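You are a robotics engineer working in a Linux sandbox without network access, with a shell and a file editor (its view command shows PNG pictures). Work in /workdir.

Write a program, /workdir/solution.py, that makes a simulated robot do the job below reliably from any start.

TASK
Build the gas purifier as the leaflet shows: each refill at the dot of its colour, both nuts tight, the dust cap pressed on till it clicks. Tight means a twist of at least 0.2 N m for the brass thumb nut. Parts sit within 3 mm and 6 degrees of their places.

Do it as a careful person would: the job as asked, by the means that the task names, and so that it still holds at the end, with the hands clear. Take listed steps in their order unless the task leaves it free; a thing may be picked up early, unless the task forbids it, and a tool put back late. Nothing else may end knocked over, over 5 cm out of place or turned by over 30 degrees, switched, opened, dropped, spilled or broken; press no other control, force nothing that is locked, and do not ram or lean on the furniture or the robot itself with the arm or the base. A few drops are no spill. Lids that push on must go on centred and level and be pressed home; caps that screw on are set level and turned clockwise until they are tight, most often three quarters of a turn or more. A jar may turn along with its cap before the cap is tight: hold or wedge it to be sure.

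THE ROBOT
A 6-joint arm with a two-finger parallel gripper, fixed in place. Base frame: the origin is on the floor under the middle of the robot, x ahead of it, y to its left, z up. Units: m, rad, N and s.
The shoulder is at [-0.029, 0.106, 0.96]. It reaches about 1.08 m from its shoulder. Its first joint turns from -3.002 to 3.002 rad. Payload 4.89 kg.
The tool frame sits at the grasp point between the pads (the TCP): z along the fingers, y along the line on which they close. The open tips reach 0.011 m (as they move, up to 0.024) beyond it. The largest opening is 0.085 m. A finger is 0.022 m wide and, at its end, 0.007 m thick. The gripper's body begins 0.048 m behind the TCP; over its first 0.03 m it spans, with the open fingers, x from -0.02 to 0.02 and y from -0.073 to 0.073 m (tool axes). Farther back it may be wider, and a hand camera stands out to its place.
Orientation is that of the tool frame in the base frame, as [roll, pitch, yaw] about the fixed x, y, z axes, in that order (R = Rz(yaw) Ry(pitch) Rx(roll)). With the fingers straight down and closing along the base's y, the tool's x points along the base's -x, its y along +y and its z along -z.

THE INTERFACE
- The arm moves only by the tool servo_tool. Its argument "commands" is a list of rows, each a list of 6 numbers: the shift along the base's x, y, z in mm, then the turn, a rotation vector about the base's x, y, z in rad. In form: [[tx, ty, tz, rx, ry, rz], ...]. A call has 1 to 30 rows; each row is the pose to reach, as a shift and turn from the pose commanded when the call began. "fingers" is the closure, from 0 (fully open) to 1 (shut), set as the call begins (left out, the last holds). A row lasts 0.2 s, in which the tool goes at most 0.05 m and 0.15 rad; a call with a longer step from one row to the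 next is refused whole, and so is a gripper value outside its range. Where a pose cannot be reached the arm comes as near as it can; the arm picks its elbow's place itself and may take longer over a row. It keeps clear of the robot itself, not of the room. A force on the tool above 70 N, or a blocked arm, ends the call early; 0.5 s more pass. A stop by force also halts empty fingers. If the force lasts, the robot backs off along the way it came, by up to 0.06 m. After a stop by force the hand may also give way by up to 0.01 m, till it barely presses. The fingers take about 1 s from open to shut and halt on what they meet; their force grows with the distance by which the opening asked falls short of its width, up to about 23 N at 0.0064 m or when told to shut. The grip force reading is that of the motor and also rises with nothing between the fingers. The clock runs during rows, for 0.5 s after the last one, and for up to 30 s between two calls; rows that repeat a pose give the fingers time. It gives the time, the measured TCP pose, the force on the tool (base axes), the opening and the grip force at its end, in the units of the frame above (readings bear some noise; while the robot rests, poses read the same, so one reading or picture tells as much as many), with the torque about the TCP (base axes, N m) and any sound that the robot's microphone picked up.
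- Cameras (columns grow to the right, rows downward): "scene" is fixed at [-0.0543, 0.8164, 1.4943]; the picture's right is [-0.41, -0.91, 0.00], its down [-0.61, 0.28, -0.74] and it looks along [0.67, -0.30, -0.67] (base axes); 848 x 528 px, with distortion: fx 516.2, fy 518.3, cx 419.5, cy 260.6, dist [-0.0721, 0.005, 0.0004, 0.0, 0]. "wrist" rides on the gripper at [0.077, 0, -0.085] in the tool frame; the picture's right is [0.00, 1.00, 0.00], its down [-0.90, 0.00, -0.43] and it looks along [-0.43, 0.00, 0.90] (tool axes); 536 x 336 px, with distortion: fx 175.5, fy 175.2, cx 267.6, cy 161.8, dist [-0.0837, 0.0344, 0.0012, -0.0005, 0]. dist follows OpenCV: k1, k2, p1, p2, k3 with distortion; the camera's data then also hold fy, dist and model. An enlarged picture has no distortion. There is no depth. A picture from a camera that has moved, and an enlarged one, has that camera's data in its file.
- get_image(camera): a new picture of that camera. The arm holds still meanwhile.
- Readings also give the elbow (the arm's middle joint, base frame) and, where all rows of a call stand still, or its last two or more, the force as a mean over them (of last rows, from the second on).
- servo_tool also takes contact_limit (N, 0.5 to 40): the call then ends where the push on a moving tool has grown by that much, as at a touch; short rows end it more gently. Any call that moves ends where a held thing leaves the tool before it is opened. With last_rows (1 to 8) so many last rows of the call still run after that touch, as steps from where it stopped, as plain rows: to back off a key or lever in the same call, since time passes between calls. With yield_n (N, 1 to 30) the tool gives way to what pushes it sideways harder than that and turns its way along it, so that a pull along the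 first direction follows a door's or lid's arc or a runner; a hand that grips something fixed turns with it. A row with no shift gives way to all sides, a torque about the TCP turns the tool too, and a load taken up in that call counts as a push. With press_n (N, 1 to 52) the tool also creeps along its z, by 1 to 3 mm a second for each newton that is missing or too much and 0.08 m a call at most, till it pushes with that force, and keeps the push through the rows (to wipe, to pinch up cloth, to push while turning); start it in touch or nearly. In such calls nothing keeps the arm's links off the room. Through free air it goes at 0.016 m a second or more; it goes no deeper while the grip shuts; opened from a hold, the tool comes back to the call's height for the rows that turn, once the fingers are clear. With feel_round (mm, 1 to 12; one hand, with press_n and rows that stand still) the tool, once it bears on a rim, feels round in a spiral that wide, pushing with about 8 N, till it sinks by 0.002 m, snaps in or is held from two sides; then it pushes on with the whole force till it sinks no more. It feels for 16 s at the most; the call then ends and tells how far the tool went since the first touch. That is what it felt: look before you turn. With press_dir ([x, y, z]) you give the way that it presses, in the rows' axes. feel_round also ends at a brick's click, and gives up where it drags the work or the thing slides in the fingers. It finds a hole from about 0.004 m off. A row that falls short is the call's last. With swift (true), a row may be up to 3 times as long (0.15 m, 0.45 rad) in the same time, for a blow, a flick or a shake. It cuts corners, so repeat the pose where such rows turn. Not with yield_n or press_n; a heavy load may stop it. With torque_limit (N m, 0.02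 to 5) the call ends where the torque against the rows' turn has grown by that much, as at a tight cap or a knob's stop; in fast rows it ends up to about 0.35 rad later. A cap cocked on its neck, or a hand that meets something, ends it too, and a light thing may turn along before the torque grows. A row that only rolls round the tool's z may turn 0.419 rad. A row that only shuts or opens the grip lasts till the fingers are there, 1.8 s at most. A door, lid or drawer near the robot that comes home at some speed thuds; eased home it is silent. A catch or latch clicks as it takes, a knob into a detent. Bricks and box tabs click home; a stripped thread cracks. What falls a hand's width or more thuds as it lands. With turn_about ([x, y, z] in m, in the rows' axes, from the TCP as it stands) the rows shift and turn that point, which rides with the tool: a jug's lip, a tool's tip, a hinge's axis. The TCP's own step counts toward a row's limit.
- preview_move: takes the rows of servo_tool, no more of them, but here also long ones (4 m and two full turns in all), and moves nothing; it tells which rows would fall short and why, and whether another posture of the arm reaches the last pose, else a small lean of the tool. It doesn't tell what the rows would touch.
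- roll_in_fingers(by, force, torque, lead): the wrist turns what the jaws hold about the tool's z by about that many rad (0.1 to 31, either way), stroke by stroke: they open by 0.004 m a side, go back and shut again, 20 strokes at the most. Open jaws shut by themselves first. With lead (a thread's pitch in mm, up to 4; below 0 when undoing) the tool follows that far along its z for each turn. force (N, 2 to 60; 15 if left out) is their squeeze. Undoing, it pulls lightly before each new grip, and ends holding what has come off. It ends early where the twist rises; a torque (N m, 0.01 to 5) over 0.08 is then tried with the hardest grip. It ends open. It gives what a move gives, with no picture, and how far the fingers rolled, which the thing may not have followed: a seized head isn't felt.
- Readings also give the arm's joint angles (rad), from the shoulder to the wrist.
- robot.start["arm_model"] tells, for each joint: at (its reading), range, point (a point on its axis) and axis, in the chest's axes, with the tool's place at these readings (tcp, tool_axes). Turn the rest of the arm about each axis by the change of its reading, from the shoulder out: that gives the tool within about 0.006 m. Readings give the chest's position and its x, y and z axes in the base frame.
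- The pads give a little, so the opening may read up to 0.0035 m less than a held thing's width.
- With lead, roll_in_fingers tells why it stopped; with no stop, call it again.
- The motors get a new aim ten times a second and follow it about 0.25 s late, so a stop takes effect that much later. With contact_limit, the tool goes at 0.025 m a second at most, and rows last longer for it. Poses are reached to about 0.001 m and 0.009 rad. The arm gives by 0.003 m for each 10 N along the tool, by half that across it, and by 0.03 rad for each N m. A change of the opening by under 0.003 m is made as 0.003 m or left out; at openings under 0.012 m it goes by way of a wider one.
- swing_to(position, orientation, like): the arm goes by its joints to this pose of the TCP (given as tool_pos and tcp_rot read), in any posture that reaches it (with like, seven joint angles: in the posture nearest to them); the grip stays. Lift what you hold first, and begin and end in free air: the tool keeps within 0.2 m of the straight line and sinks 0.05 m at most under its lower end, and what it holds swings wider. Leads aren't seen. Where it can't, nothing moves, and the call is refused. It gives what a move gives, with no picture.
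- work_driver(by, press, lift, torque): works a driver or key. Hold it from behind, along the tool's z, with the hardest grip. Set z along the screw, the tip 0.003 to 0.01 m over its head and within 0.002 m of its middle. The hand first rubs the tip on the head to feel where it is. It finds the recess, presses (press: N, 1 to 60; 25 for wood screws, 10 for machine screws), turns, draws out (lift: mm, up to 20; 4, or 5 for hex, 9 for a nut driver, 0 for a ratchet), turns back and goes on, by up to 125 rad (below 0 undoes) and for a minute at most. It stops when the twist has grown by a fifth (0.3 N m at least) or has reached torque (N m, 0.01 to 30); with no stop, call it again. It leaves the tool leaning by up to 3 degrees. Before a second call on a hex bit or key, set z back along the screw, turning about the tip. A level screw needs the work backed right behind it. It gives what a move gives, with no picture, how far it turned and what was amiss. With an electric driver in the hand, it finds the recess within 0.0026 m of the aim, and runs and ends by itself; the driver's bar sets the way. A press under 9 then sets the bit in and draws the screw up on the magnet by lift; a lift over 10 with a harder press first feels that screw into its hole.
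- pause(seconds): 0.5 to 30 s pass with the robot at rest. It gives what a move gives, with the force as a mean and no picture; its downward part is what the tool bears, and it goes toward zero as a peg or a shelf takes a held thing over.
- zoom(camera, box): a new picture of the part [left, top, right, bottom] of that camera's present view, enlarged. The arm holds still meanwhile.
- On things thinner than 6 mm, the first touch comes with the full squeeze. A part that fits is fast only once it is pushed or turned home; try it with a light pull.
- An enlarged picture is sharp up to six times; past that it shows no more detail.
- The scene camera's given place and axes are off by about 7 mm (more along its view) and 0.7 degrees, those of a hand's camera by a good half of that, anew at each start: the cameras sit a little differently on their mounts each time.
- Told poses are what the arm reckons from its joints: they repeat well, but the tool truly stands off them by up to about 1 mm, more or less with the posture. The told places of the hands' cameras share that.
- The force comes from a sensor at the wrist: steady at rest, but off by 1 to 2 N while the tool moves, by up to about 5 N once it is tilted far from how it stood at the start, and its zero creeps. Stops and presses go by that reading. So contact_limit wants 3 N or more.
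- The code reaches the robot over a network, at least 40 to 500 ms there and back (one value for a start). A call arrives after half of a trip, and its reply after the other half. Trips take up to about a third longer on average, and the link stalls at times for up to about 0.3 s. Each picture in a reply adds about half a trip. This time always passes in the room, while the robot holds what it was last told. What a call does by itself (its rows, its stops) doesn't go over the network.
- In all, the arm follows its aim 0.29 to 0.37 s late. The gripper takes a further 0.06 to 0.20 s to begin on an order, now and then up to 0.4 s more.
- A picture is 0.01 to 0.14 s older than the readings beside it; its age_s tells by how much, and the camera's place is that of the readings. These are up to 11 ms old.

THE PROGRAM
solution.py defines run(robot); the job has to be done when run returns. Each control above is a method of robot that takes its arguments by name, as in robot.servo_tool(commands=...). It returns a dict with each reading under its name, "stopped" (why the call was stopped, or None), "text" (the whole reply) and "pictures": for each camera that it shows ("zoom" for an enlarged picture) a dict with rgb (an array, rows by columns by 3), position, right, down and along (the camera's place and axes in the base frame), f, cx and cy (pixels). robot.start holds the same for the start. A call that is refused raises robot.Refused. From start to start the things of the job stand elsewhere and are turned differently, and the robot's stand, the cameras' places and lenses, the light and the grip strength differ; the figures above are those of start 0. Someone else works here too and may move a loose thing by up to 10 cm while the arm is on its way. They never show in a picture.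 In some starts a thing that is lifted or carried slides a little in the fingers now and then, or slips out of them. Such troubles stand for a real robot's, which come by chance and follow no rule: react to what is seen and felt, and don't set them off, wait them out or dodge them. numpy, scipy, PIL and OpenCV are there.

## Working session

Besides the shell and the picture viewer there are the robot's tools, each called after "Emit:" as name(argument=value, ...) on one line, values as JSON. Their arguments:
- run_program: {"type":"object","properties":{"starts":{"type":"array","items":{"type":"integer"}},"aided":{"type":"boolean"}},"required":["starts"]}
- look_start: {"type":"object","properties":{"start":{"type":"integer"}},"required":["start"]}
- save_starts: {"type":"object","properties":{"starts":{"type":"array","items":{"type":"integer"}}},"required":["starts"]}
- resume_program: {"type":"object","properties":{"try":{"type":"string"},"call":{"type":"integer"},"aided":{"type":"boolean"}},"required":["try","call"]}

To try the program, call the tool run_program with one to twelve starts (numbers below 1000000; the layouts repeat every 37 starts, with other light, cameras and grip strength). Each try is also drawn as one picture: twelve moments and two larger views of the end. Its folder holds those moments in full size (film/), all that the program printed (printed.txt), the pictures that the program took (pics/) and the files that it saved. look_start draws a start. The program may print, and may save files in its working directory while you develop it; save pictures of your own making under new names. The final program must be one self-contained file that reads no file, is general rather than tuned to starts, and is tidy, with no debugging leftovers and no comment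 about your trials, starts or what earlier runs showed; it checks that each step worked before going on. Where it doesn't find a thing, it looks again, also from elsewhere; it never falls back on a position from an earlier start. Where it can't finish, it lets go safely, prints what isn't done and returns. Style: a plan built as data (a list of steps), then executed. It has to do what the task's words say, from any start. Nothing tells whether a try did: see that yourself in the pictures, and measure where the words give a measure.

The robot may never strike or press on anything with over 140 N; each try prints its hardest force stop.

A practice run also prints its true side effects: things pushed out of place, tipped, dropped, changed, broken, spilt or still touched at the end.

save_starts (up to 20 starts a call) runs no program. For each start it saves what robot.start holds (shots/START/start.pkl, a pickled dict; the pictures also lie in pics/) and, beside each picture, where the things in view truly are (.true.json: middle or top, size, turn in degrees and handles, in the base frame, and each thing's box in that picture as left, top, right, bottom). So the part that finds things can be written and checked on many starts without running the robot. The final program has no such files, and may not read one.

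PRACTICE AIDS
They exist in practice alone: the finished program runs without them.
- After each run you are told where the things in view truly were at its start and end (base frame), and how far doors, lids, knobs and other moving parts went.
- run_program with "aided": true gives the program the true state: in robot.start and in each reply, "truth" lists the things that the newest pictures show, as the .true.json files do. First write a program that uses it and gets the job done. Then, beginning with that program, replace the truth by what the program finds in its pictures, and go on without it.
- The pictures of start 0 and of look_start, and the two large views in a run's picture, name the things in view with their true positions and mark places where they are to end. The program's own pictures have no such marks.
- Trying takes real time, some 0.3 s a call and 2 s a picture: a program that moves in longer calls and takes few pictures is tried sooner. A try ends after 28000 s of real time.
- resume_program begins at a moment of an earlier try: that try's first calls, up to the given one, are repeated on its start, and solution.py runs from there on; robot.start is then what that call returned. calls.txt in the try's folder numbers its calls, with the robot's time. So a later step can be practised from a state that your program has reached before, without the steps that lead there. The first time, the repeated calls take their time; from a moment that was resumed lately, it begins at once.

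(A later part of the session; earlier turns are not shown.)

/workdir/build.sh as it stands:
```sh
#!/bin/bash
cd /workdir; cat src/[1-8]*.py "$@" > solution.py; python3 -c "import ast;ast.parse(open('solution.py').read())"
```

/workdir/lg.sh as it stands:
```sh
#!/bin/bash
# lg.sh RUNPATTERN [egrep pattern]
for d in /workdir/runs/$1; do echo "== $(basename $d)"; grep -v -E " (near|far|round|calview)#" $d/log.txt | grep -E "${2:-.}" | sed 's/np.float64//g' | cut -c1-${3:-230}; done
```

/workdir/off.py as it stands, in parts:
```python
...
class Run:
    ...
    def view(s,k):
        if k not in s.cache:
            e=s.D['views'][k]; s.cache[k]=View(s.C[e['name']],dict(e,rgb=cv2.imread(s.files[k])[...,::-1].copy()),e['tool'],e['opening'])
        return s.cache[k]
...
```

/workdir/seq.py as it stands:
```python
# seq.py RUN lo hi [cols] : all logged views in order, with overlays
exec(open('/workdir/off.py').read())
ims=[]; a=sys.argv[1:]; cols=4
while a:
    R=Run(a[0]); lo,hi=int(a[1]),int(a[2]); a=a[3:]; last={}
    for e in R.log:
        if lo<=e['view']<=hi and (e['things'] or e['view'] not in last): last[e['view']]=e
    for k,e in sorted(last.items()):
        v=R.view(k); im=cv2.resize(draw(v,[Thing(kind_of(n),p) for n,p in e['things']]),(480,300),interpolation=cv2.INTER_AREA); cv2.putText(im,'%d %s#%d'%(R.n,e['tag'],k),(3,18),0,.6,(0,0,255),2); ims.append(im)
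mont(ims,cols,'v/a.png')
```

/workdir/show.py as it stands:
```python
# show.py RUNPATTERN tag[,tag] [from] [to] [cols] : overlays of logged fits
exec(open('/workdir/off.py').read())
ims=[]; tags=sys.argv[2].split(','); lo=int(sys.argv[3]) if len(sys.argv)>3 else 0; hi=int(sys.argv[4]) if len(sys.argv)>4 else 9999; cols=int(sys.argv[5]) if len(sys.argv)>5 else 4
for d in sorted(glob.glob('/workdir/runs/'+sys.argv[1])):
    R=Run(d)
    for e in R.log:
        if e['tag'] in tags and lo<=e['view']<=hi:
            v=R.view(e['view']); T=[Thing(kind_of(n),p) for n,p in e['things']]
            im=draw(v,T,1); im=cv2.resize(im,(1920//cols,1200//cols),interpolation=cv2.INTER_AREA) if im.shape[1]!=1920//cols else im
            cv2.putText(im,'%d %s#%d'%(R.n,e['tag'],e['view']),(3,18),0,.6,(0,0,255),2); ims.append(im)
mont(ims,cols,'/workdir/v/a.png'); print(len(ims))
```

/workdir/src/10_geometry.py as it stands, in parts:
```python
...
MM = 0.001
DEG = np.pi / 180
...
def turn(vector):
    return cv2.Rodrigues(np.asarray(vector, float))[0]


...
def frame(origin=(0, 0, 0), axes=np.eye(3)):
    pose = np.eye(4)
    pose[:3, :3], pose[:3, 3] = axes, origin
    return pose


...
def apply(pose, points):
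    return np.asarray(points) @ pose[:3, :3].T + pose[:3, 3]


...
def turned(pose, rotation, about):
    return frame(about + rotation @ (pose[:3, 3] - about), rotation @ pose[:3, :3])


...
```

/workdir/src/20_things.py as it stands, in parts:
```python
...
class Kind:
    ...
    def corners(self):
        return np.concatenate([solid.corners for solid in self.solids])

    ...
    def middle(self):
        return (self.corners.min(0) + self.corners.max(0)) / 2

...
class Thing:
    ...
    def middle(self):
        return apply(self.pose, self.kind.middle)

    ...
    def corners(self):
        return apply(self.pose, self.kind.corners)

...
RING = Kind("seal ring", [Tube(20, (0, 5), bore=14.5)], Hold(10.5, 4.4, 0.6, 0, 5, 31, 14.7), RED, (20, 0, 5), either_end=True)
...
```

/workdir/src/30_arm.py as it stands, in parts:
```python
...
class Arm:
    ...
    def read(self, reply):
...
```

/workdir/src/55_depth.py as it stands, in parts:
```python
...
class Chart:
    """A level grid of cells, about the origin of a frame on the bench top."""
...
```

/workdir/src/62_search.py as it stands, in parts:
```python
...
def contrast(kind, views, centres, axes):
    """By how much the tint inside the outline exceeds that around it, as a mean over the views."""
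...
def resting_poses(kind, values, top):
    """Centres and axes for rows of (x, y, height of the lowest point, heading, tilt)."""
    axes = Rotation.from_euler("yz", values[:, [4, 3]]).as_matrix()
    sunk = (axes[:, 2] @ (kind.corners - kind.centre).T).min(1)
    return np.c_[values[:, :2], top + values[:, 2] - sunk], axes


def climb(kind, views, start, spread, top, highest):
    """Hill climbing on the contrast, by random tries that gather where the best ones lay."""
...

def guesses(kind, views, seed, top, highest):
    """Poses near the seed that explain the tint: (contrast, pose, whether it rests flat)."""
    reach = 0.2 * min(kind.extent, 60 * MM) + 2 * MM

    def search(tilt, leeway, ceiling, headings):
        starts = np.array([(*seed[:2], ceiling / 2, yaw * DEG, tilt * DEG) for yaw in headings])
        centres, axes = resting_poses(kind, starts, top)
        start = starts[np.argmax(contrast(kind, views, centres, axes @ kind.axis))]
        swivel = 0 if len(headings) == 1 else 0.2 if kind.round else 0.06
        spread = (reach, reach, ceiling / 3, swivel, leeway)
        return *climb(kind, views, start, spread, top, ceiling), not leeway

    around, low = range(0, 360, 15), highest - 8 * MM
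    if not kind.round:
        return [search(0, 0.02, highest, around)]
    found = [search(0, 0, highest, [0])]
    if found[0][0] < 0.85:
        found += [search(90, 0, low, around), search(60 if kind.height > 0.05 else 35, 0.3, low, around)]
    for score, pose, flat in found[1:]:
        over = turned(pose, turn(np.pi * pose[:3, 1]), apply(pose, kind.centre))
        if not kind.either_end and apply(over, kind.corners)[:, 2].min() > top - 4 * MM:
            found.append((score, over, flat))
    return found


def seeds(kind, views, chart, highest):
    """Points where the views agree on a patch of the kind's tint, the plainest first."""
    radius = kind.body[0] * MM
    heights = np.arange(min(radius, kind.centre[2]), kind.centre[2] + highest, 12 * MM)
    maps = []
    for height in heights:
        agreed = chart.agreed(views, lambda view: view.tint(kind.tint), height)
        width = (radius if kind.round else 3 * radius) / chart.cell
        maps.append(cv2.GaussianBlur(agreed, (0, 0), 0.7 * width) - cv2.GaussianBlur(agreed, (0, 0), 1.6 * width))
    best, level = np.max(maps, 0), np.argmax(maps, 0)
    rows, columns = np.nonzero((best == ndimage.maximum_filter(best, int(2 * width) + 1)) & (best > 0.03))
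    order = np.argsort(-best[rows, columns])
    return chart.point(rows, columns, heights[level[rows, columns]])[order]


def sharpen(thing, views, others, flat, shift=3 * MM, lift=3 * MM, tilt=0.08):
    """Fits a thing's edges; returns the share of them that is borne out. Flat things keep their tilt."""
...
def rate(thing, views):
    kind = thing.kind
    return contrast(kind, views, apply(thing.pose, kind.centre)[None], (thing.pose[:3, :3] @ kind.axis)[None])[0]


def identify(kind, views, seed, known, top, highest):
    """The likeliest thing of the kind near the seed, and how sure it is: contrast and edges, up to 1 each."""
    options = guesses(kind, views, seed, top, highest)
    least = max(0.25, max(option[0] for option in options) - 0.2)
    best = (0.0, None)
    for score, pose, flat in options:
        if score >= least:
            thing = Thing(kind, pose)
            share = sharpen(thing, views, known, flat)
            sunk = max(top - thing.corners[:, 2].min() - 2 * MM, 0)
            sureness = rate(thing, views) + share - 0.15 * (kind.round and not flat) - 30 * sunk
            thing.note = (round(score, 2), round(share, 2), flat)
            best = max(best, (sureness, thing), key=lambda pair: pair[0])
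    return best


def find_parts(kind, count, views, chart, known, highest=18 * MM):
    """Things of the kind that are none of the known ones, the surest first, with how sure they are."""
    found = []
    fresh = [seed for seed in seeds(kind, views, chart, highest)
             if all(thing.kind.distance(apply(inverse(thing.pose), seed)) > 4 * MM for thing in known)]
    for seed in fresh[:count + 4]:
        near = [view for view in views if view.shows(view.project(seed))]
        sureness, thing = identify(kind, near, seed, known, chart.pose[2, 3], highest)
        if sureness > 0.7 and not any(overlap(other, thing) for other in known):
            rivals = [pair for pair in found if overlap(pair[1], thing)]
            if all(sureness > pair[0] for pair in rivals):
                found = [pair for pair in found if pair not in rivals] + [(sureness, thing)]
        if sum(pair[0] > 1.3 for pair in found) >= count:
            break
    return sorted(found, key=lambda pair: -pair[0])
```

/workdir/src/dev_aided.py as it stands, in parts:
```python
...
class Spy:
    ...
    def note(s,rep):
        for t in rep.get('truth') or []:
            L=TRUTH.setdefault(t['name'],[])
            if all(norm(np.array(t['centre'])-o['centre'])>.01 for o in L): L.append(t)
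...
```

Emit:
run_program(starts=[1,2,4,7], aided=true)

```text
start 1: the program ran to its end; ended at 223 s after 154 calls; force stops 0; side effects: none; picture: runs/036_start1/film.png
truly, at the start (base frame, m): purifier base middle [0.61, 0.444, 0.838], turned 62.0 degrees; red seal ring middle [0.29, 0.66, 0.768], turned -46.0 degrees; bronze frit middle [0.34, 0.709, 0.768], turned -46.0 degrees; blue moisture refill middle [0.527, 0.649, 0.794], turned 17.0 degrees; clear sleeve middle [0.781, 0.565, 0.801], turned -138.0 degrees; sleeve head middle [0.771, 0.325, 0.772], turned -45.0 degrees; red seal ring middle [0.342, 0.606, 0.768], turned -46.0 degrees; bronze frit middle [0.393, 0.655, 0.768], turned -46.0 degrees; green oxygen refill middle [0.463, 0.77, 0.794], turned 170.0 degrees; clear sleeve middle [0.964, 0.375, 0.801], turned -93.0 degrees; sleeve head middle [0.824, 0.272, 0.772], turned -45.0 degrees; red seal ring middle [0.395, 0.552, 0.768], turned -46.0 degrees; bronze frit middle [0.445, 0.601, 0.768], turned -46.0 degrees; black hydrocarbon refill middle [0.48, 0.711, 0.794], turned -70.0 degrees; clear sleeve middle [0.919, 0.302, 0.809], turned 71.0 degrees; sleeve head middle [0.877, 0.219, 0.772], turned -45.0 degrees
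truly, at the end (base frame, m): purifier base middle [0.61, 0.444, 0.838], turned 62.0 degrees; red seal ring middle [0.3, 0.645, 0.768], turned -43.0 degrees; bronze frit middle [0.348, 0.697, 0.768], turned -43.0 degrees; blue moisture refill middle [0.538, 0.648, 0.794], turned 21.0 degrees; clear sleeve middle [0.781, 0.565, 0.801], turned -138.0 degrees; sleeve head middle [0.771, 0.325, 0.772], turned -45.0 degrees; red seal ring middle [0.362, 0.591, 0.768], turned -48.0 degrees; bronze frit middle [0.403, 0.646, 0.768], turned -43.0 degrees; green oxygen refill middle [0.467, 0.764, 0.794], turned 174.0 degrees; clear sleeve middle [0.964, 0.375, 0.801], turned -93.0 degrees; sleeve head middle [0.824, 0.272, 0.772], turned -45.0 degrees; red seal ring middle [0.417, 0.54, 0.768], turned -50.0 degrees; bronze frit middle [0.458, 0.595, 0.768], turned -43.0 degrees; black hydrocarbon refill middle [0.488, 0.707, 0.794], turned -66.0 degrees; clear sleeve middle [0.919, 0.302, 0.809], turned 71.0 degrees; sleeve head middle [0.877, 0.219, 0.772], turned -45.0 degrees

start 2: the program ran to its end; ended at 295 s after 203 calls; force stops 0; side effects: pur seal1 is still touched; picture: runs/036_start2/film.png
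truly, at the start (base frame, m): purifier base middle [0.656, 0.51, 0.838], turned -65.0 degrees; red seal ring middle [0.331, 0.699, 0.768], turned -45.0 degrees; bronze frit middle [0.38, 0.749, 0.768], turned -45.0 degrees; blue moisture refill middle [0.55, 0.706, 0.794], turned -45.0 degrees; clear sleeve middle [0.98, 0.431, 0.801], turned -121.0 degrees; sleeve head middle [0.802, 0.398, 0.772], turned -118.0 degrees; red seal ring middle [0.384, 0.646, 0.768], turned -45.0 degrees; bronze frit middle [0.433, 0.695, 0.768], turned -45.0 degrees; green oxygen refill middle [0.468, 0.822, 0.794], turned -36.0 degrees; clear sleeve middle [0.806, 0.541, 0.801], turned 76.0 degrees; sleeve head middle [0.859, 0.308, 0.772], turned -45.0 degrees; red seal ring middle [0.437, 0.593, 0.768], turned -45.0 degrees; bronze frit middle [0.486, 0.642, 0.768], turned -45.0 degrees; black hydrocarbon refill middle [0.509, 0.778, 0.794], turned 168.0 degrees; clear sleeve middle [0.936, 0.32, 0.809], turned -101.0 degrees; sleeve head middle [0.912, 0.255, 0.772], turned -45.0 degrees
truly, at the end (base frame, m): purifier base middle [0.656, 0.51, 0.838], turned -65.0 degrees; red seal ring middle [0.34, 0.688, 0.768], turned -43.0 degrees; bronze frit middle [0.387, 0.74, 0.768], turned -43.0 degrees; blue moisture refill middle [0.559, 0.705, 0.794], turned -42.0 degrees; clear sleeve middle [0.98, 0.431, 0.801], turned -121.0 degrees; sleeve head middle [0.802, 0.398, 0.772], turned -118.0 degrees; red seal ring middle [0.329, 0.632, 0.81], turned -34.0 degrees; bronze frit middle [0.442, 0.689, 0.768], turned -43.0 degrees; green oxygen refill middle [0.471, 0.817, 0.794], turned -33.0 degrees; clear sleeve middle [0.806, 0.541, 0.801], turned 76.0 degrees; sleeve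 head middle [0.859, 0.308, 0.772], turned -45.0 degrees; red seal ring middle [0.459, 0.58, 0.768], turned -55.0 degrees; bronze frit middle [0.497, 0.638, 0.768], turned -43.0 degrees; black hydrocarbon refill middle [0.514, 0.775, 0.794], turned 171.0 degrees; clear sleeve middle [0.936, 0.32, 0.809], turned -101.0 degrees; sleeve head middle [0.912, 0.255, 0.772], turned -45.0 degrees

start 4: the program ran to its end; ended at 264 s after 172 calls; force stops 0; side effects: none; picture: runs/036_start4/film.png
truly, at the start (base frame, m): purifier base middle [0.52, 0.537, 0.838], turned 68.0 degrees; red seal ring middle [0.214, 0.728, 0.768], turned -47.0 degrees; bronze frit middle [0.265, 0.776, 0.768], turned -47.0 degrees; blue moisture refill middle [0.472, 0.739, 0.794], turned 176.0 degrees; clear sleeve middle [0.735, 0.592, 0.801], turned 8.0 degrees; sleeve head middle [0.7, 0.396, 0.772], turned -45.0 degrees; red seal ring middle [0.266, 0.673, 0.768], turned -47.0 degrees; bronze frit middle [0.316, 0.722, 0.768], turned -47.0 degrees; green oxygen refill middle [0.29, 0.946, 0.786], turned 86.0 degrees; clear sleeve middle [0.902, 0.39, 0.801], turned 156.0 degrees; sleeve head middle [0.753, 0.343, 0.772], turned -45.0 degrees; red seal ring middle [0.317, 0.619, 0.768], turned -47.0 degrees; bronze frit middle [0.368, 0.667, 0.768], turned -47.0 degrees; black hydrocarbon refill middle [0.426, 0.813, 0.794], turned 161.0 degrees; clear sleeve middle [0.749, 0.481, 0.809], turned 126.0 degrees; sleeve head middle [0.806, 0.29, 0.772], turned -45.0 degrees
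truly, at the end (base frame, m): purifier base middle [0.52, 0.537, 0.838], turned 68.0 degrees; red seal ring middle [0.221, 0.721, 0.768], turned -45.0 degrees; bronze frit middle [0.27, 0.77, 0.768], turned -45.0 degrees; blue moisture refill middle [0.479, 0.74, 0.794], turned 178.0 degrees; clear sleeve middle [0.735, 0.592, 0.801], turned 8.0 degrees; sleeve head middle [0.7, 0.396, 0.772], turned -45.0 degrees; red seal ring middle [0.276, 0.666, 0.769], turned -44.0 degrees; bronze frit middle [0.323, 0.718, 0.768], turned -45.0 degrees; green oxygen refill middle [0.29, 0.946, 0.786], turned 86.0 degrees; clear sleeve middle [0.902, 0.39, 0.801], turned 156.0 degrees; sleeve head middle [0.753, 0.343, 0.772], turned -45.0 degrees; red seal ring middle [0.337, 0.61, 0.768], turned -45.0 degrees; bronze frit middle [0.377, 0.665, 0.768], turned -45.0 degrees; black hydrocarbon refill middle [0.431, 0.813, 0.794], turned 163.0 degrees; clear sleeve middle [0.749, 0.481, 0.809], turned 126.0 degrees; sleeve head middle [0.806, 0.29, 0.772], turned -45.0 degrees

start 7: the program ran to its end; ended at 282 s after 188 calls; force stops 0; side effects: none; picture: runs/036_start7/film.png
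truly, at the start (base frame, m): purifier base middle [0.534, 0.521, 0.838], turned -86.0 degrees; red seal ring middle [0.224, 0.73, 0.768], turned -42.0 degrees; bronze frit middle [0.271, 0.782, 0.768], turned -42.0 degrees; blue moisture refill middle [0.435, 0.827, 0.794], turned -4.0 degrees; clear sleeve middle [0.938, 0.247, 0.801], turned -9.0 degrees; sleeve head middle [0.747, 0.412, 0.772], turned -154.0 degrees; red seal ring middle [0.28, 0.68, 0.768], turned -42.0 degrees; bronze frit middle [0.327, 0.732, 0.768], turned -42.0 degrees; green oxygen refill middle [0.371, 0.84, 0.794], turned 47.0 degrees; clear sleeve middle [0.862, 0.463, 0.801], turned 7.0 degrees; sleeve head middle [0.726, 0.356, 0.772], turned 40.0 degrees; red seal ring middle [0.336, 0.63, 0.768], turned -42.0 degrees; bronze frit middle [0.383, 0.682, 0.768], turned -42.0 degrees; black hydrocarbon refill middle [0.387, 0.799, 0.794], turned -42.0 degrees; clear sleeve middle [0.947, 0.375, 0.801], turned 21.0 degrees; sleeve head middle [0.836, 0.32, 0.772], turned 170.0 degrees
truly, at the end (base frame, m): purifier base middle [0.534, 0.521, 0.838], turned -86.0 degrees; red seal ring middle [0.235, 0.718, 0.768], turned -40.0 degrees; bronze frit middle [0.28, 0.772, 0.768], turned -39.0 degrees; blue moisture refill middle [0.441, 0.825, 0.794], turned -1.0 degrees; clear sleeve middle [0.938, 0.247, 0.801], turned -9.0 degrees; sleeve head middle [0.747, 0.412, 0.772], turned -154.0 degrees; red seal ring middle [0.292, 0.66, 0.768], turned -31.0 degrees; bronze frit middle [0.337, 0.725, 0.768], turned -39.0 degrees; green oxygen refill middle [0.377, 0.834, 0.794], turned 50.0 degrees; clear sleeve middle [0.862, 0.463, 0.801], turned 7.0 degrees; sleeve head middle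 [0.726, 0.356, 0.772], turned 40.0 degrees; red seal ring middle [0.36, 0.616, 0.768], turned -36.0 degrees; bronze frit middle [0.396, 0.677, 0.768], turned -39.0 degrees; black hydrocarbon refill middle [0.395, 0.794, 0.794], turned -39.0 degrees; clear sleeve middle [0.947, 0.375, 0.801], turned 21.0 degrees; sleeve head middle [0.836, 0.32, 0.772], turned 170.0 degrees
```

```bash
cd /workdir; ./lg.sh '036_*' 'RING|cock|state|shut|up|shaken|TROUBLE|ERROR|seek|over|top' 120 | cut -c8- | sed 's/seal ring //'; timeout 200 python3 show.py '036_start[27]' cock,seek,shut,up 0 75 7
```

```text
start1
RING 0
seek#22 1.74 ((1.0), 0.74, True) [-0.87 -0.05 -0.57] 14.50 0.00
cock#25 36.90 0.10 39.50  the held thing left the tool; th
seek#27 1.23 ((0.87), 0.39, True) [5.12 -2.94 -2.24] 12.44 0.00
state 0.00 [5.12 -2.94 -2.24]
cock#30 35.90 1.40 39.10 None
seek#32 1.24 ((0.9), 0.37, True) [4.03 -3.52 -0.75] 11.67 0.00
state 0.00 [4.03 -3.52 -0.75]
cock#35 37.60 3.80 39.50 None
seek#37 1.21 ((0.89), 0.37, True) [4.16 -2.32 -0.12] 11.50 0.00
state 0.00 [4.16 -2.32 -0.12]
TROUBLE no pick
RING 1
seek#40 1.76 ((1.0), 0.76, True) [4.55 -7.14 -0.60] 14.55 0.00
cock#43 34.80 1.80 40.10  the held thing left the tool; th
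seek#45 1.37 ((0.97), 0.4, True) [4.62 -2.73 -0.88] 13.92 0.00
state 0.00 [4.62 -2.73 -0.88]
cock#48 37.20 1.70 37.60 None
seek#50 1.19 ((0.85), 0.34, True) [4.81 -2.85 -0.68] 13.16 0.00
state 0.00 [4.81 -2.85 -0.68]
cock#53 37.20 2.30 38.00 None
seek#55 1.21 ((0.85), 0.38, True) [4.31 -0.44 -0.52] 12.58 0.00
state 0.00 [4.31 -0.44 -0.52]
TROUBLE no pick
RING 2
seek#58 1.77 ((1.0), 0.77, True) [9.44 -15.07 0.88] 15.23 0.00
TROUBLE stopped in row 5: the force on the tool changed by as much as was asked; the commanded pose now lies on t
start2
RING 0
seek#22 1.66 ((1.0), 0.66, True) [0.12 -0.20 0.40] 14.91 0.00
cock#25 37.90 6.90 40.10 None
seek#27 1.18 ((0.86), 0.36, True) [3.95 -2.71 -1.81] 12.93 0.00
state 0.00 [3.95 -2.71 -1.81]
cock#30 36.50 1.20 37.20 None
seek#32 1.15 ((0.89), 0.33, True) [5.04 -3.43 -1.63] 11.33 0.00
state 0.00 [5.04 -3.43 -1.63]
shut#34 10.80 40.80 5.55 [0.50 -0.20 1.40]
up#35 10.80 40.70 0.33 [-0.77 0.41 -0.35] [0.31 -0.70 -0.00]
shaken#36 10.80 41.10 0.34 [-0.77 0.39 -0.22] [0.44 -0.56 -0.00]
seek#38 1.41 ((0.99), 0.42, True) [-0.20 -0.50 1.14] 14.09 0.00
cock#41 36.50 0.70 36.70 None
seek#43 1.17 ((0.86), 0.35, True) [5.76 -3.47 -1.61] 12.40 0.00
state 0.00 [5.76 -3.47 -1.61]
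TROUBLE no pick
RING 1
seek#46 1.71 ((1.0), 0.71, True) [1.75 -1.50 -0.14] 14.87 0.00
cock#49 35.50 0.70 40.10  the held thing left the tool; th
seek#51 1.41 ((1.0), 0.41, True) [5.97 -4.74 -0.21] 14.33 0.00
state 0.00 [5.97 -4.74 -0.21]
cock#54 35.30 0.60 39.60  the held thing left the tool; th
seek#56 1.22 ((0.89), 0.37, True) [3.73 -3.70 -1.56] 12.89 0.00
state 0.00 [3.73 -3.70 -1.56]
cock#59 36.50 2.10 37.20 None
seek#61 1.57 ((1.0), 0.72, False) [5.36 0.22 1.74] 6.82 23.85
state 23.85 [5.36 0.22 1.74]
shut#63 10.10 40.90 5.76 [0.70 0.00 0.80]
up#64 10.10 40.50 0.73 [0.03 -0.22 -0.07] [3.00 -0.26 -0.00]
shaken#65 10.10 40.30 0.70 [-0.03 -0.32 -0.02] [2.89 -0.64 0.00]
over#69 10.10 40.40 [-0.13 -0.34 -1.68]
top 6.31
top 6.91
top 7.01
top 6.71
RING 2
seek#73 1.57 ((1.0), 0.57, True) [9.27 -10.61 -0.51] 14.86 0.00
TROUBLE stopped in row 4: the force on the tool changed by as much as was asked; the commanded pose now lies on t
start4
RING 0
seek#22 1.72 ((1.0), 0.72, True) [-0.03 0.61 0.27] 14.53 0.00
cock#25 38.10 5.70 38.80 None
seek#27 1.24 ((0.89), 0.35, True) [4.01 -3.91 -2.43] 11.85 0.00
state 0.00 [4.01 -3.91 -2.43]
cock#30 36.70 1.30 37.40 None
seek#32 1.23 ((0.89), 0.37, True) [5.21 -2.74 -0.38] 11.53 0.00
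state 0.00 [5.21 -2.74 -0.38]
cock#35 37.10 2.30 37.40 None
seek#37 1.19 ((0.88), 0.34, True) [4.64 -2.50 0.72] 12.27 0.00
state 0.00 [4.64 -2.50 0.72]
TROUBLE no pick
RING 1
seek#40 1.69 ((1.0), 0.69, True) [3.78 -1.93 0.42] 14.48 0.00
cock#43 38.50 6.20 38.80  the held thing left the tool; th
seek#45 1.56 ((1.0), 0.56, True) [3.74 -3.49 0.22] 14.47 0.00
state 0.00 [3.74 -3.49 0.22]
cock#48 36.40 1.80 38.80  the held thing left the tool; th
seek#50 1.26 ((0.89), 0.38, True) [3.57 -2.94 -3.00] 11.39 0.00
state 0.00 [3.57 -2.94 -3.00]
shut#52 10.90 26.10 3.30 [0.80 -0.60 0.60]
up#53 10.90 25.50 0.47 [-1.02 1.09 1.03] [-4.43 -0.44 0.00]
shaken#54 10.90 25.80 0.37 [-1.23 0.75 -0.42] [0.06 -1.83 -0.00]
seek#56 1.70 ((1.0), 0.7, True) [-2.17 -1.40 0.18] 14.57 0.00
cock#59 37.40 3.50 39.20  the held thing left the tool; th
seek#61 1.51 ((1.0), 0.51, True) [2.77 -2.90 0.04] 14.28 0.00
state 0.00 [2.77 -2.90 0.04]
TROUBLE no pick
RING 2
seek#64 1.69 ((1.0), 0.69, True) [7.26 -6.31 0.81] 14.61 0.00
TROUBLE stopped in row 5: the force on the tool changed by as much as was asked; the commanded pose now lies on t
start7
RING 0
seek#22 1.71 ((1.0), 0.71, True) [-0.66 -0.07 -0.29] 14.08 0.00
cock#25 38.80 7.00 38.80 None
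seek#27 1.29 ((0.9), 0.4, True) [5.24 -2.57 -2.32] 11.80 0.00
state 0.00 [5.24 -2.57 -2.32]
cock#30 37.20 2.40 38.40 None
seek#32 1.28 ((0.9), 0.41, True) [3.78 -4.47 0.32] 12.15 0.00
state 0.00 [3.78 -4.47 0.32]
cock#35 36.00 1.60 37.70 None
seek#37 1.24 ((0.9), 0.33, True) [5.15 -2.77 -1.09] 11.05 0.00
state 0.00 [5.15 -2.77 -1.09]
shut#39 0.00 22.90 6.04 [0.10 -0.20 0.10]
up#40 0.00 23.10 0.26 [0.81 0.21 0.55] [0.11 2.36 0.00]
seek#42 1.25 ((0.9), 0.37, True) [0.27 -0.62 1.82] 12.87 0.00
TROUBLE no pick
RING 1
seek#45 1.76 ((1.0), 0.76, True) [3.24 -4.18 0.42] 14.77 0.00
cock#48 36.00 0.60 39.20  the held thing left the tool; th
seek#50 1.25 ((0.9), 0.39, True) [6.13 -2.88 1.57] 15.94 0.00
state 0.00 [6.13 -2.88 1.57]
cock#53 36.00 0.10 36.40 None
seek#55 1.26 ((0.89), 0.4, True) [6.66 -3.50 -0.56] 15.36 0.00
state 0.00 [6.66 -3.50 -0.56]
cock#58 36.40 0.40 37.20 None
seek#60 1.14 ((0.89), 0.3, True) [5.97 -2.11 -5.25] 10.04 0.00
state 0.00 [5.97 -2.11 -5.25]
shut#62 10.80 28.90 2.80 [1.60 0.00 2.20]
up#63 10.80 28.70 0.19 [-0.63 0.29 -0.35] [0.54 -0.83 -0.00]
shaken#64 0.00 22.10 0.06 [0.24 0.09 0.09] [0.21 -0.06 0.00]
over#68 0.00 22.80 [-0.78 -0.01 -1.35]
top -5.98
RING 2
seek#72 1.84 ((1.0), 0.84, True) [10.04 -11.81 0.50] 14.76 0.00
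TROUBLE stopped in row 5: the force on the tool changed by as much as was asked; the commanded pose now lies on t
40
```

View /workdir/v/a.png

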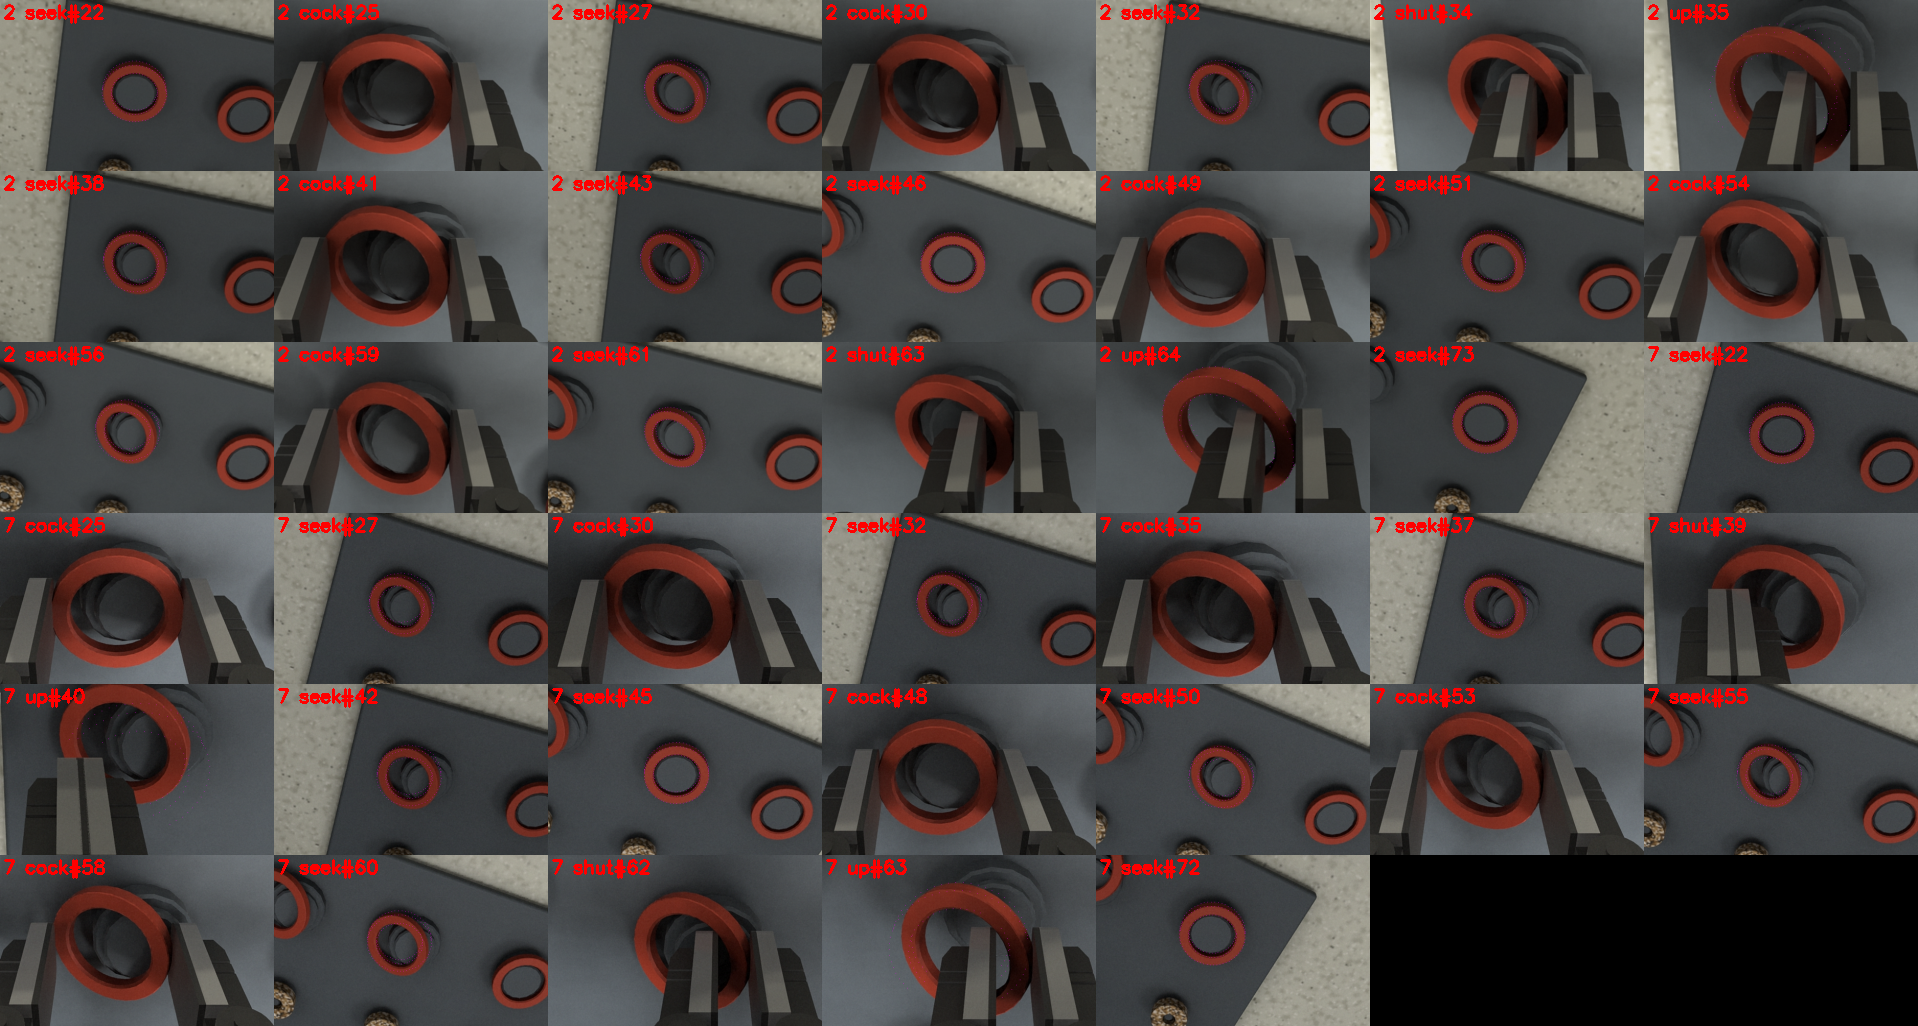

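```bash
cd /workdir; ./lg.sh '036_start2' . 150 | sed -n '/shut#63/,$p'; timeout 200 python3 seq.py 036_start2 63 73 036_start7 62 65
```

```text
 229.8 shut#63 10.10 40.90 5.76 [0.70 0.00 0.80]
 231.9 up#64 10.10 40.50 0.73 [0.03 -0.22 -0.07] [3.00 -0.26 -0.00]
 236.3 shaken#65 10.10 40.30 0.70 [-0.03 -0.32 -0.02] [2.89 -0.64 0.00]
 240.8 base#66 1.00 [1.00 1.00 1.00] [0.40 -0.18 0.02] 0.29
 244.7 base#68 1.00 [1.00 1.00 1.00] [0.42 0.23 0.11] 0.17
 247.1 over#69 10.10 40.40 [-0.13 -0.34 -1.68]
 250.2 left#70 20.90 0.10
 255.6 top 6.31
 262.0 top 6.91
 268.3 top 7.01
 274.7 top 6.71
 275.9 end#71 60.70 0.10
 275.9 RING 2
 283.0 seek#73 seal ring 1.57 ((1.0), 0.57, True) [9.27 -10.61 -0.51] 14.86 0.00
 285.6 room -2.61
 291.7 TROUBLE stopped in row 4: the force on the tool changed by as much as was asked; the commanded pose now lies on the row's line, as far along as
```

View /workdir/v/a.png

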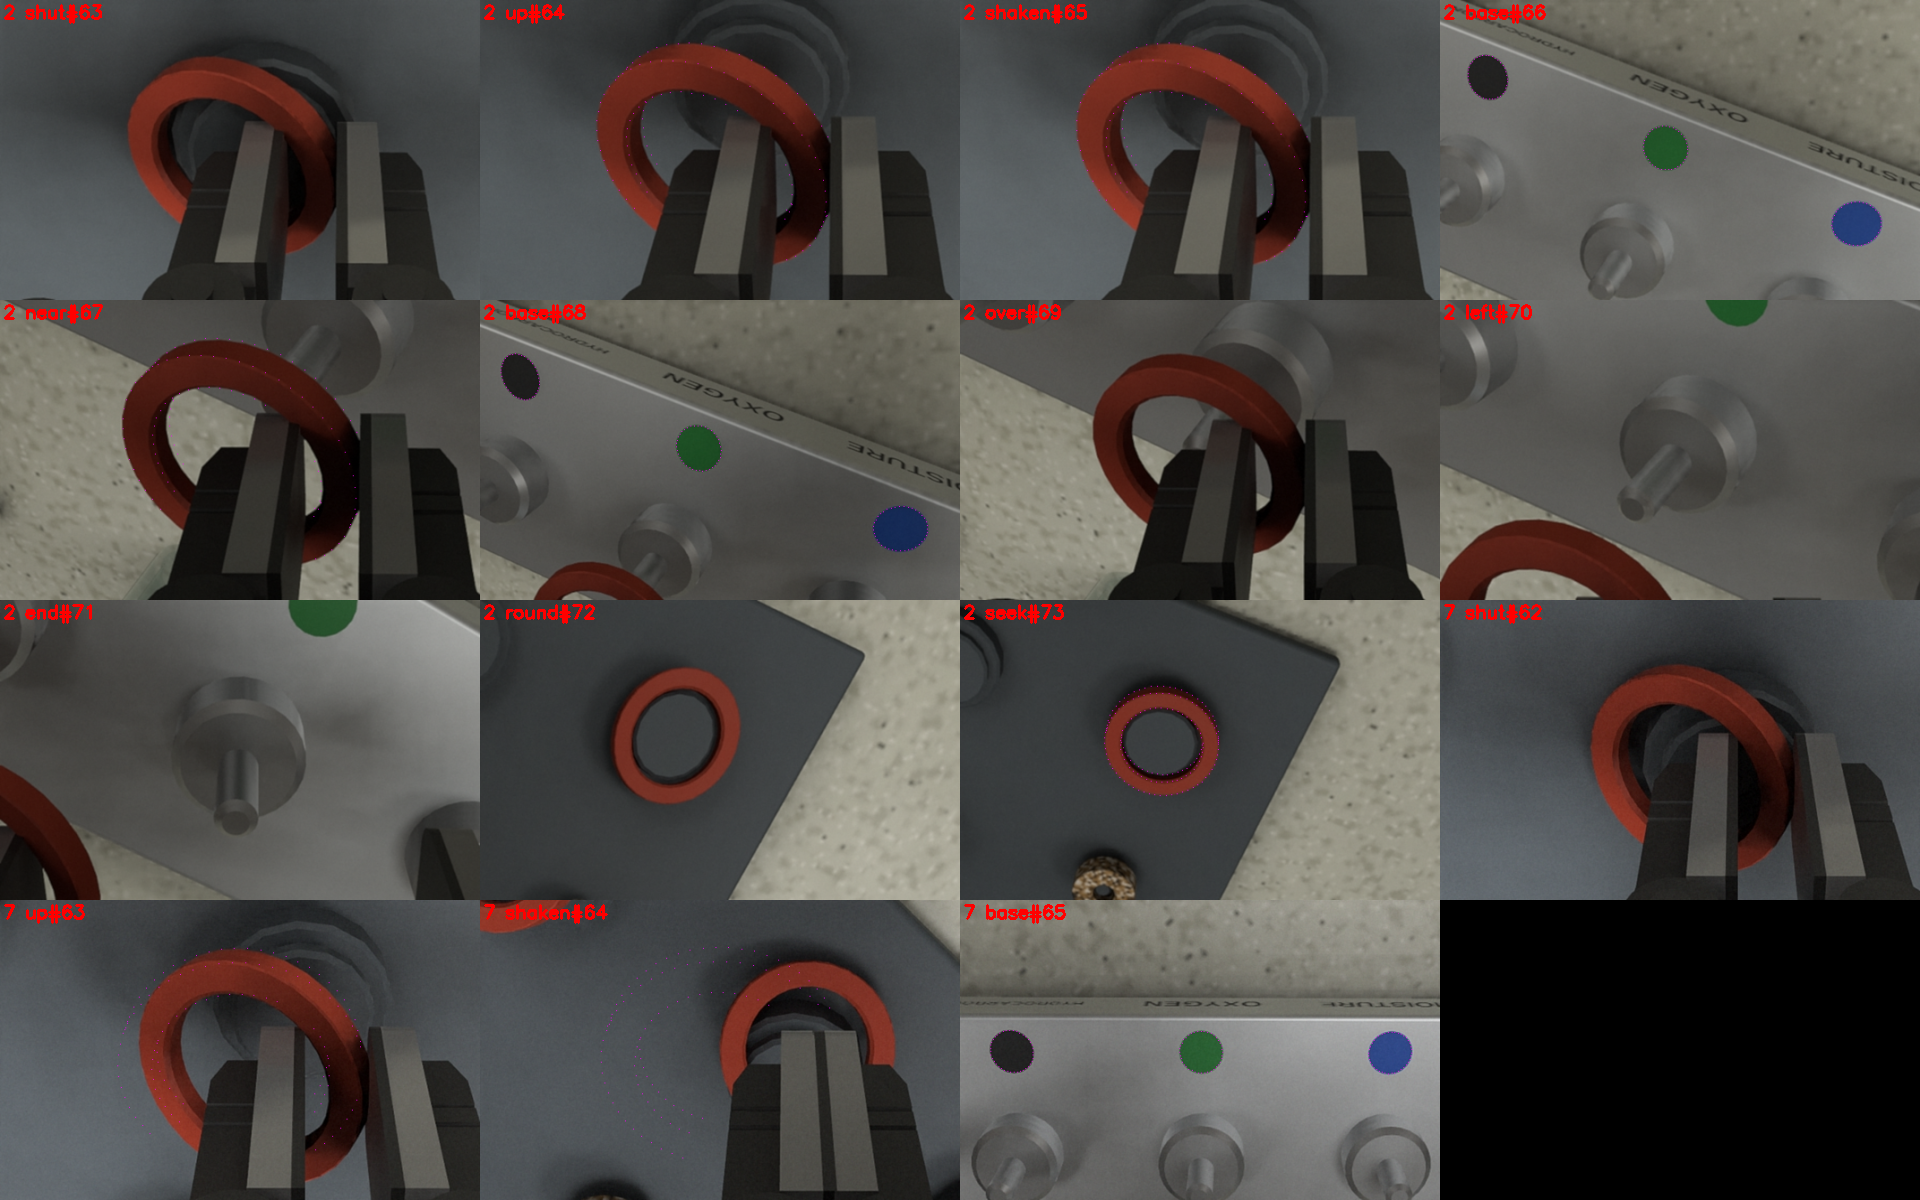

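```bash
cd /workdir
python3 - <<'EOF'
p='src/62_search.py'; s=open(p).read()
a=s.index('def guesses('); b=s.index('def seeds(')
s=s[:a]+'''def guesses(kind, views, seed, top, highest, standing):
    """Poses near the seed that explain the tint: (contrast, pose, whether it rests flat)."""
    reach = 0.2 * min(kind.extent, 60 * MM) + 2 * MM

    def search(tilt, leeway, ceiling, headings):
        starts = np.array([(*seed[:2], ceiling / 2, yaw * DEG, tilt * DEG) for yaw in headings])
        centres, axes = resting_poses(kind, starts, top)
        start = starts[np.argmax(contrast(kind, views, centres, axes @ kind.axis))]
        swivel = 0 if len(headings) == 1 else 0.2 if kind.round else 0.06
        spread = (reach, reach, ceiling / 3, swivel, leeway)
        return *climb(kind, views, start, spread, top, ceiling), not leeway

    around, low = range(0, 360, 15), highest - 6 * MM
    if not kind.round:
        return [search(0, 0.02, highest, around)] * standing
    if standing:
        return [search(0, 0, highest, [0])]
    found = [search(90, 0, low, around), search(60 if kind.height > 0.05 else 25, 0.3, low, around)]
    for score, pose, flat in found[:]:
        over = turned(pose, turn(np.pi * pose[:3, 1]), apply(pose, kind.centre))
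        if not kind.either_end and apply(over, kind.corners)[:, 2].min() > top - 4 * MM:
            found.append((score, over, flat))
    return found


'''+s[b:]
a=s.index('def identify('); b=s.index('def find_parts(')
s=s[:a]+'''def identify(kind, views, seed, known, top, highest):
    """The likeliest thing of the kind near the seed, and how sure it is: contrast and edges, up to 1 each."""
    best, least = (0.0, None), 0.25
    for standing in True, False:
        options = guesses(kind, views, seed, top, highest, standing) if best[0] < 1.5 else []
        least = max([least, *(option[0] - 0.2 for option in options)])
        for score, pose, flat in options:
            if score >= least:
                thing = Thing(kind, pose)
                share = sharpen(thing, views, known, flat)
                sunk = max(top - thing.corners[:, 2].min() - 2 * MM, 0)
                sureness = rate(thing, views) + share - 0.15 * (kind.round and not flat) - 30 * sunk
                thing.note = (round(score, 2), round(share, 2), flat)
                best = max(best, (sureness, thing), key=lambda pair: pair[0])
    return best


'''+s[b:]
open(p,'w').write(s)
EOF
./build.sh src/dev_log.py; cat off.py | head -40
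cat > v/ringfit.py <<'EOF'
exec(open('/workdir/off.py').read())
import time
for name in sorted(glob.glob('/workdir/runs/036_*')):
    R=Run(name.split('/')[-1])
    for e in R.log:
        if e['tag']=='seek' and e['things']:
            k=e['view']; views=[R.view(i) for i in (k-1,k,k+1)]; T=Thing(RING,e['things'][0][1]); t=time.time()
            f=find_parts(RING,1,views,Chart(frame(np.r_[T.middle[:2],.75]),(.045,.045)),[])
            for s,th in f[:1]: print(R.n,k,'%.2f'%s,th.note[1:], 'tilt %.0f'%(np.arccos(abs(th.pose[2,2]))/DEG),'low %.1f'%((th.corners[:,2].min()-.75)/MM),'%.1fs'%(time.time()-t),end=' | ')
    print()
EOF
timeout 500 python3 v/ringfit.py
```

```text
import glob,pickle,sys,time,json
for f in sorted(glob.glob('/workdir/src/[1-8]*.py')): exec(compile(open(f).read(),f,'exec'))
from mont import mont
log=lambda *a,**k:None
class FakeRobot:
    def __init__(s,start): s.start=start
class Run:
    def __init__(s,d):
        d=glob.glob(f'/workdir/runs/{d}')[0] if not d.startswith('/') else d
        s.d=d; s.n=int(d.split('start')[1]); s.D=D=pickle.load(open(d+'/log.pkl','rb')); s.arm=Arm(FakeRobot(D['start']))
        s.C={k:Camera(s.arm,k) for k in ('wrist','scene')}; s.W=s.C['wrist']; s.files=sorted(glob.glob(d+'/pics/*_zoom.png'),key=lambda f:int(f.split('/')[-1].split('_')[0])); s.log=D['log']; s.cache={}; s.files=s.files[len(s.files)-len(D['views']):]
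        for e in s.log:
            if e['tag']=='cal': s.W.pose=e['cam']; s.base=Thing(BASE,e['things'][0][1])
        first=[e for e in s.log if e['tag']=='first']
        if first: s.W.balance(s.view(first[0]['view']).rgb)
        if 'white' in D: s.W.white=D['white']
    def view(s,k):
        if k not in s.cache:
            e=s.D['views'][k]; s.cache[k]=View(s.C[e['name']],dict(e,rgb=cv2.imread(s.files[k])[...,::-1].copy()),e['tool'],e['opening'])
        return s.cache[k]
    def views(s,*tags): return [s.view(e['view']) for e in s.log if e['tag'] in tags]
    @property
    def truth(s):
        J=json.load(open(glob.glob(f'/workdir/shots/{s.n%37}/**/*scene.true.json',recursive=True)[0])); return J if isinstance(J,list) else J['things']
    @property
    def zone(s):
        c=s.base.middle; c[2]=s.base.pose[2,3]; out=unit((c-s.arm.linkage.root)*[1,1,0]); return frame(c,axes_from(np.cross(out,Z),Z))
def kind_of(name): return next(k for k in globals().values() if isinstance(k,Kind) and k.name==name) if 'refill' not in name else next(k for k in REFILLS if k.name==name)
def draw(view,things,k=1,others=()):
    im=cv2.resize(view.rgb[...,::-1],None,fx=k,fy=k,interpolation=cv2.INTER_CUBIC).copy()
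    for t in things:
        p,_=open_edges(view,t,others)
        for u in view.project(apply(t.pose,p)): cv2.circle(im,tuple(np.rint((u+.5)*k-.5).astype(int).tolist()),0 if k<2 else 1,(255,0,255),-1)
    return im
class Old(Run):
    def __init__(s,d):
        s.d=d; s.n=int(d.split('start')[1]); D=pickle.load(open(d+'/log.pkl','rb')); s.arm=Arm(FakeRobot(pickle.load(open(f'shots/{s.n}/start.pkl','rb'))))
        s.C={k:Camera(s.arm,k) for k in ('wrist','scene')}; s.W=s.C['wrist']; s.files=sorted(glob.glob(d+'/pics/*_zoom.png')); s.cache={}
        s.D=dict(views=D['log']); s.log=[dict(tag={'survey':'near'}.get(e['tag'],e['tag']),view=k) for k,e in enumerate(D['log'])]
        s.W.pose,_,bp=pickle.load(open('v/cal.pkl','rb'))[d.replace('/workdir/','')]; s.base=Thing(BASE,shifted(bp,-.001*Z)); s.W.balance(*[v.rgb for v in s.views('near')])
1 22 1.74 (0.74, True) tilt 0 low 14.5 0.1s | 1 27 1.58 (0.73, False) tilt 24 low 6.6 0.3s | 1 32 1.63 (0.78, False) tilt 24 low 6.8 0.3s | 1 37 1.33 (0.54, False) tilt 15 low 9.6 0.4s | 1 40 1.76 (0.76, True) tilt 0 low 14.6 0.1s | 1 45 1.59 (0.74, False) tilt 18 low 9.2 0.4s | 1 50 1.19 (0.36, True) tilt 0 low 12.3 0.4s | 1 55 1.58 (0.73, False) tilt 24 low 6.6 0.3s | 1 58 1.77 (0.77, True) tilt 0 low 15.3 0.1s | 
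2 22 1.66 (0.66, True) tilt 0 low 15.2 0.1s | 2 27 1.52 (0.67, False) tilt 24 low 7.1 0.3s | 2 32 1.38 (0.53, False) tilt 23 low 6.4 0.3s | 2 38 1.62 (0.77, False) tilt 18 low 9.7 0.3s | 2 43 1.58 (0.73, False) tilt 24 low 7.3 0.3s | 2 46 1.71 (0.71, True) tilt 0 low 15.2 0.1s | 2 51 1.60 (0.75, False) tilt 14 low 10.7 0.3s | 2 56 1.58 (0.73, False) tilt 24 low 7.0 0.3s | 2 61 1.57 (0.72, False) tilt 24 low 7.2 0.3s | 2 73 1.58 (0.58, True) tilt 0 low 15.1 0.1s | 
4 22 1.73 (0.73, True) tilt 0 low 16.4 0.1s | 4 27 1.39 (0.54, False) tilt 19 low 8.7 0.3s | 4 32 1.63 (0.78, False) tilt 24 low 7.9 0.3s | 4 37 1.47 (0.62, False) tilt 26 low 8.2 0.3s | 4 40 1.69 (0.69, True) tilt 0 low 16.3 0.1s | 4 45 1.55 (0.55, True) tilt 0 low 16.3 0.1s | 4 50 1.49 (0.64, False) tilt 24 low 8.4 0.3s | 4 56 1.70 (0.7, True) tilt 0 low 16.5 0.1s | 4 61 1.52 (0.52, True) tilt 0 low 16.2 0.1s | 4 64 1.68 (0.68, True) tilt 0 low 16.5 0.1s | 
7 22 1.71 (0.71, True) tilt 0 low 15.3 0.1s | 7 27 1.62 (0.77, False) tilt 24 low 7.3 0.3s | 7 32 1.57 (0.72, False) tilt 23 low 8.0 0.3s | 7 37 1.63 (0.78, False) tilt 24 low 7.8 0.3s | 7 42 1.60 (0.75, False) tilt 24 low 8.3 0.3s | 7 45 1.76 (0.76, True) tilt 0 low 15.9 0.1s | 7 50 1.62 (0.77, False) tilt 25 low 7.9 0.3s | 7 55 1.57 (0.72, False) tilt 24 low 7.7 0.3s | 7 60 1.35 (0.5, False) tilt 23 low 7.3 0.3s | 7 72 1.83 (0.83, True) tilt 0 low 15.9 0.1s | 
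```

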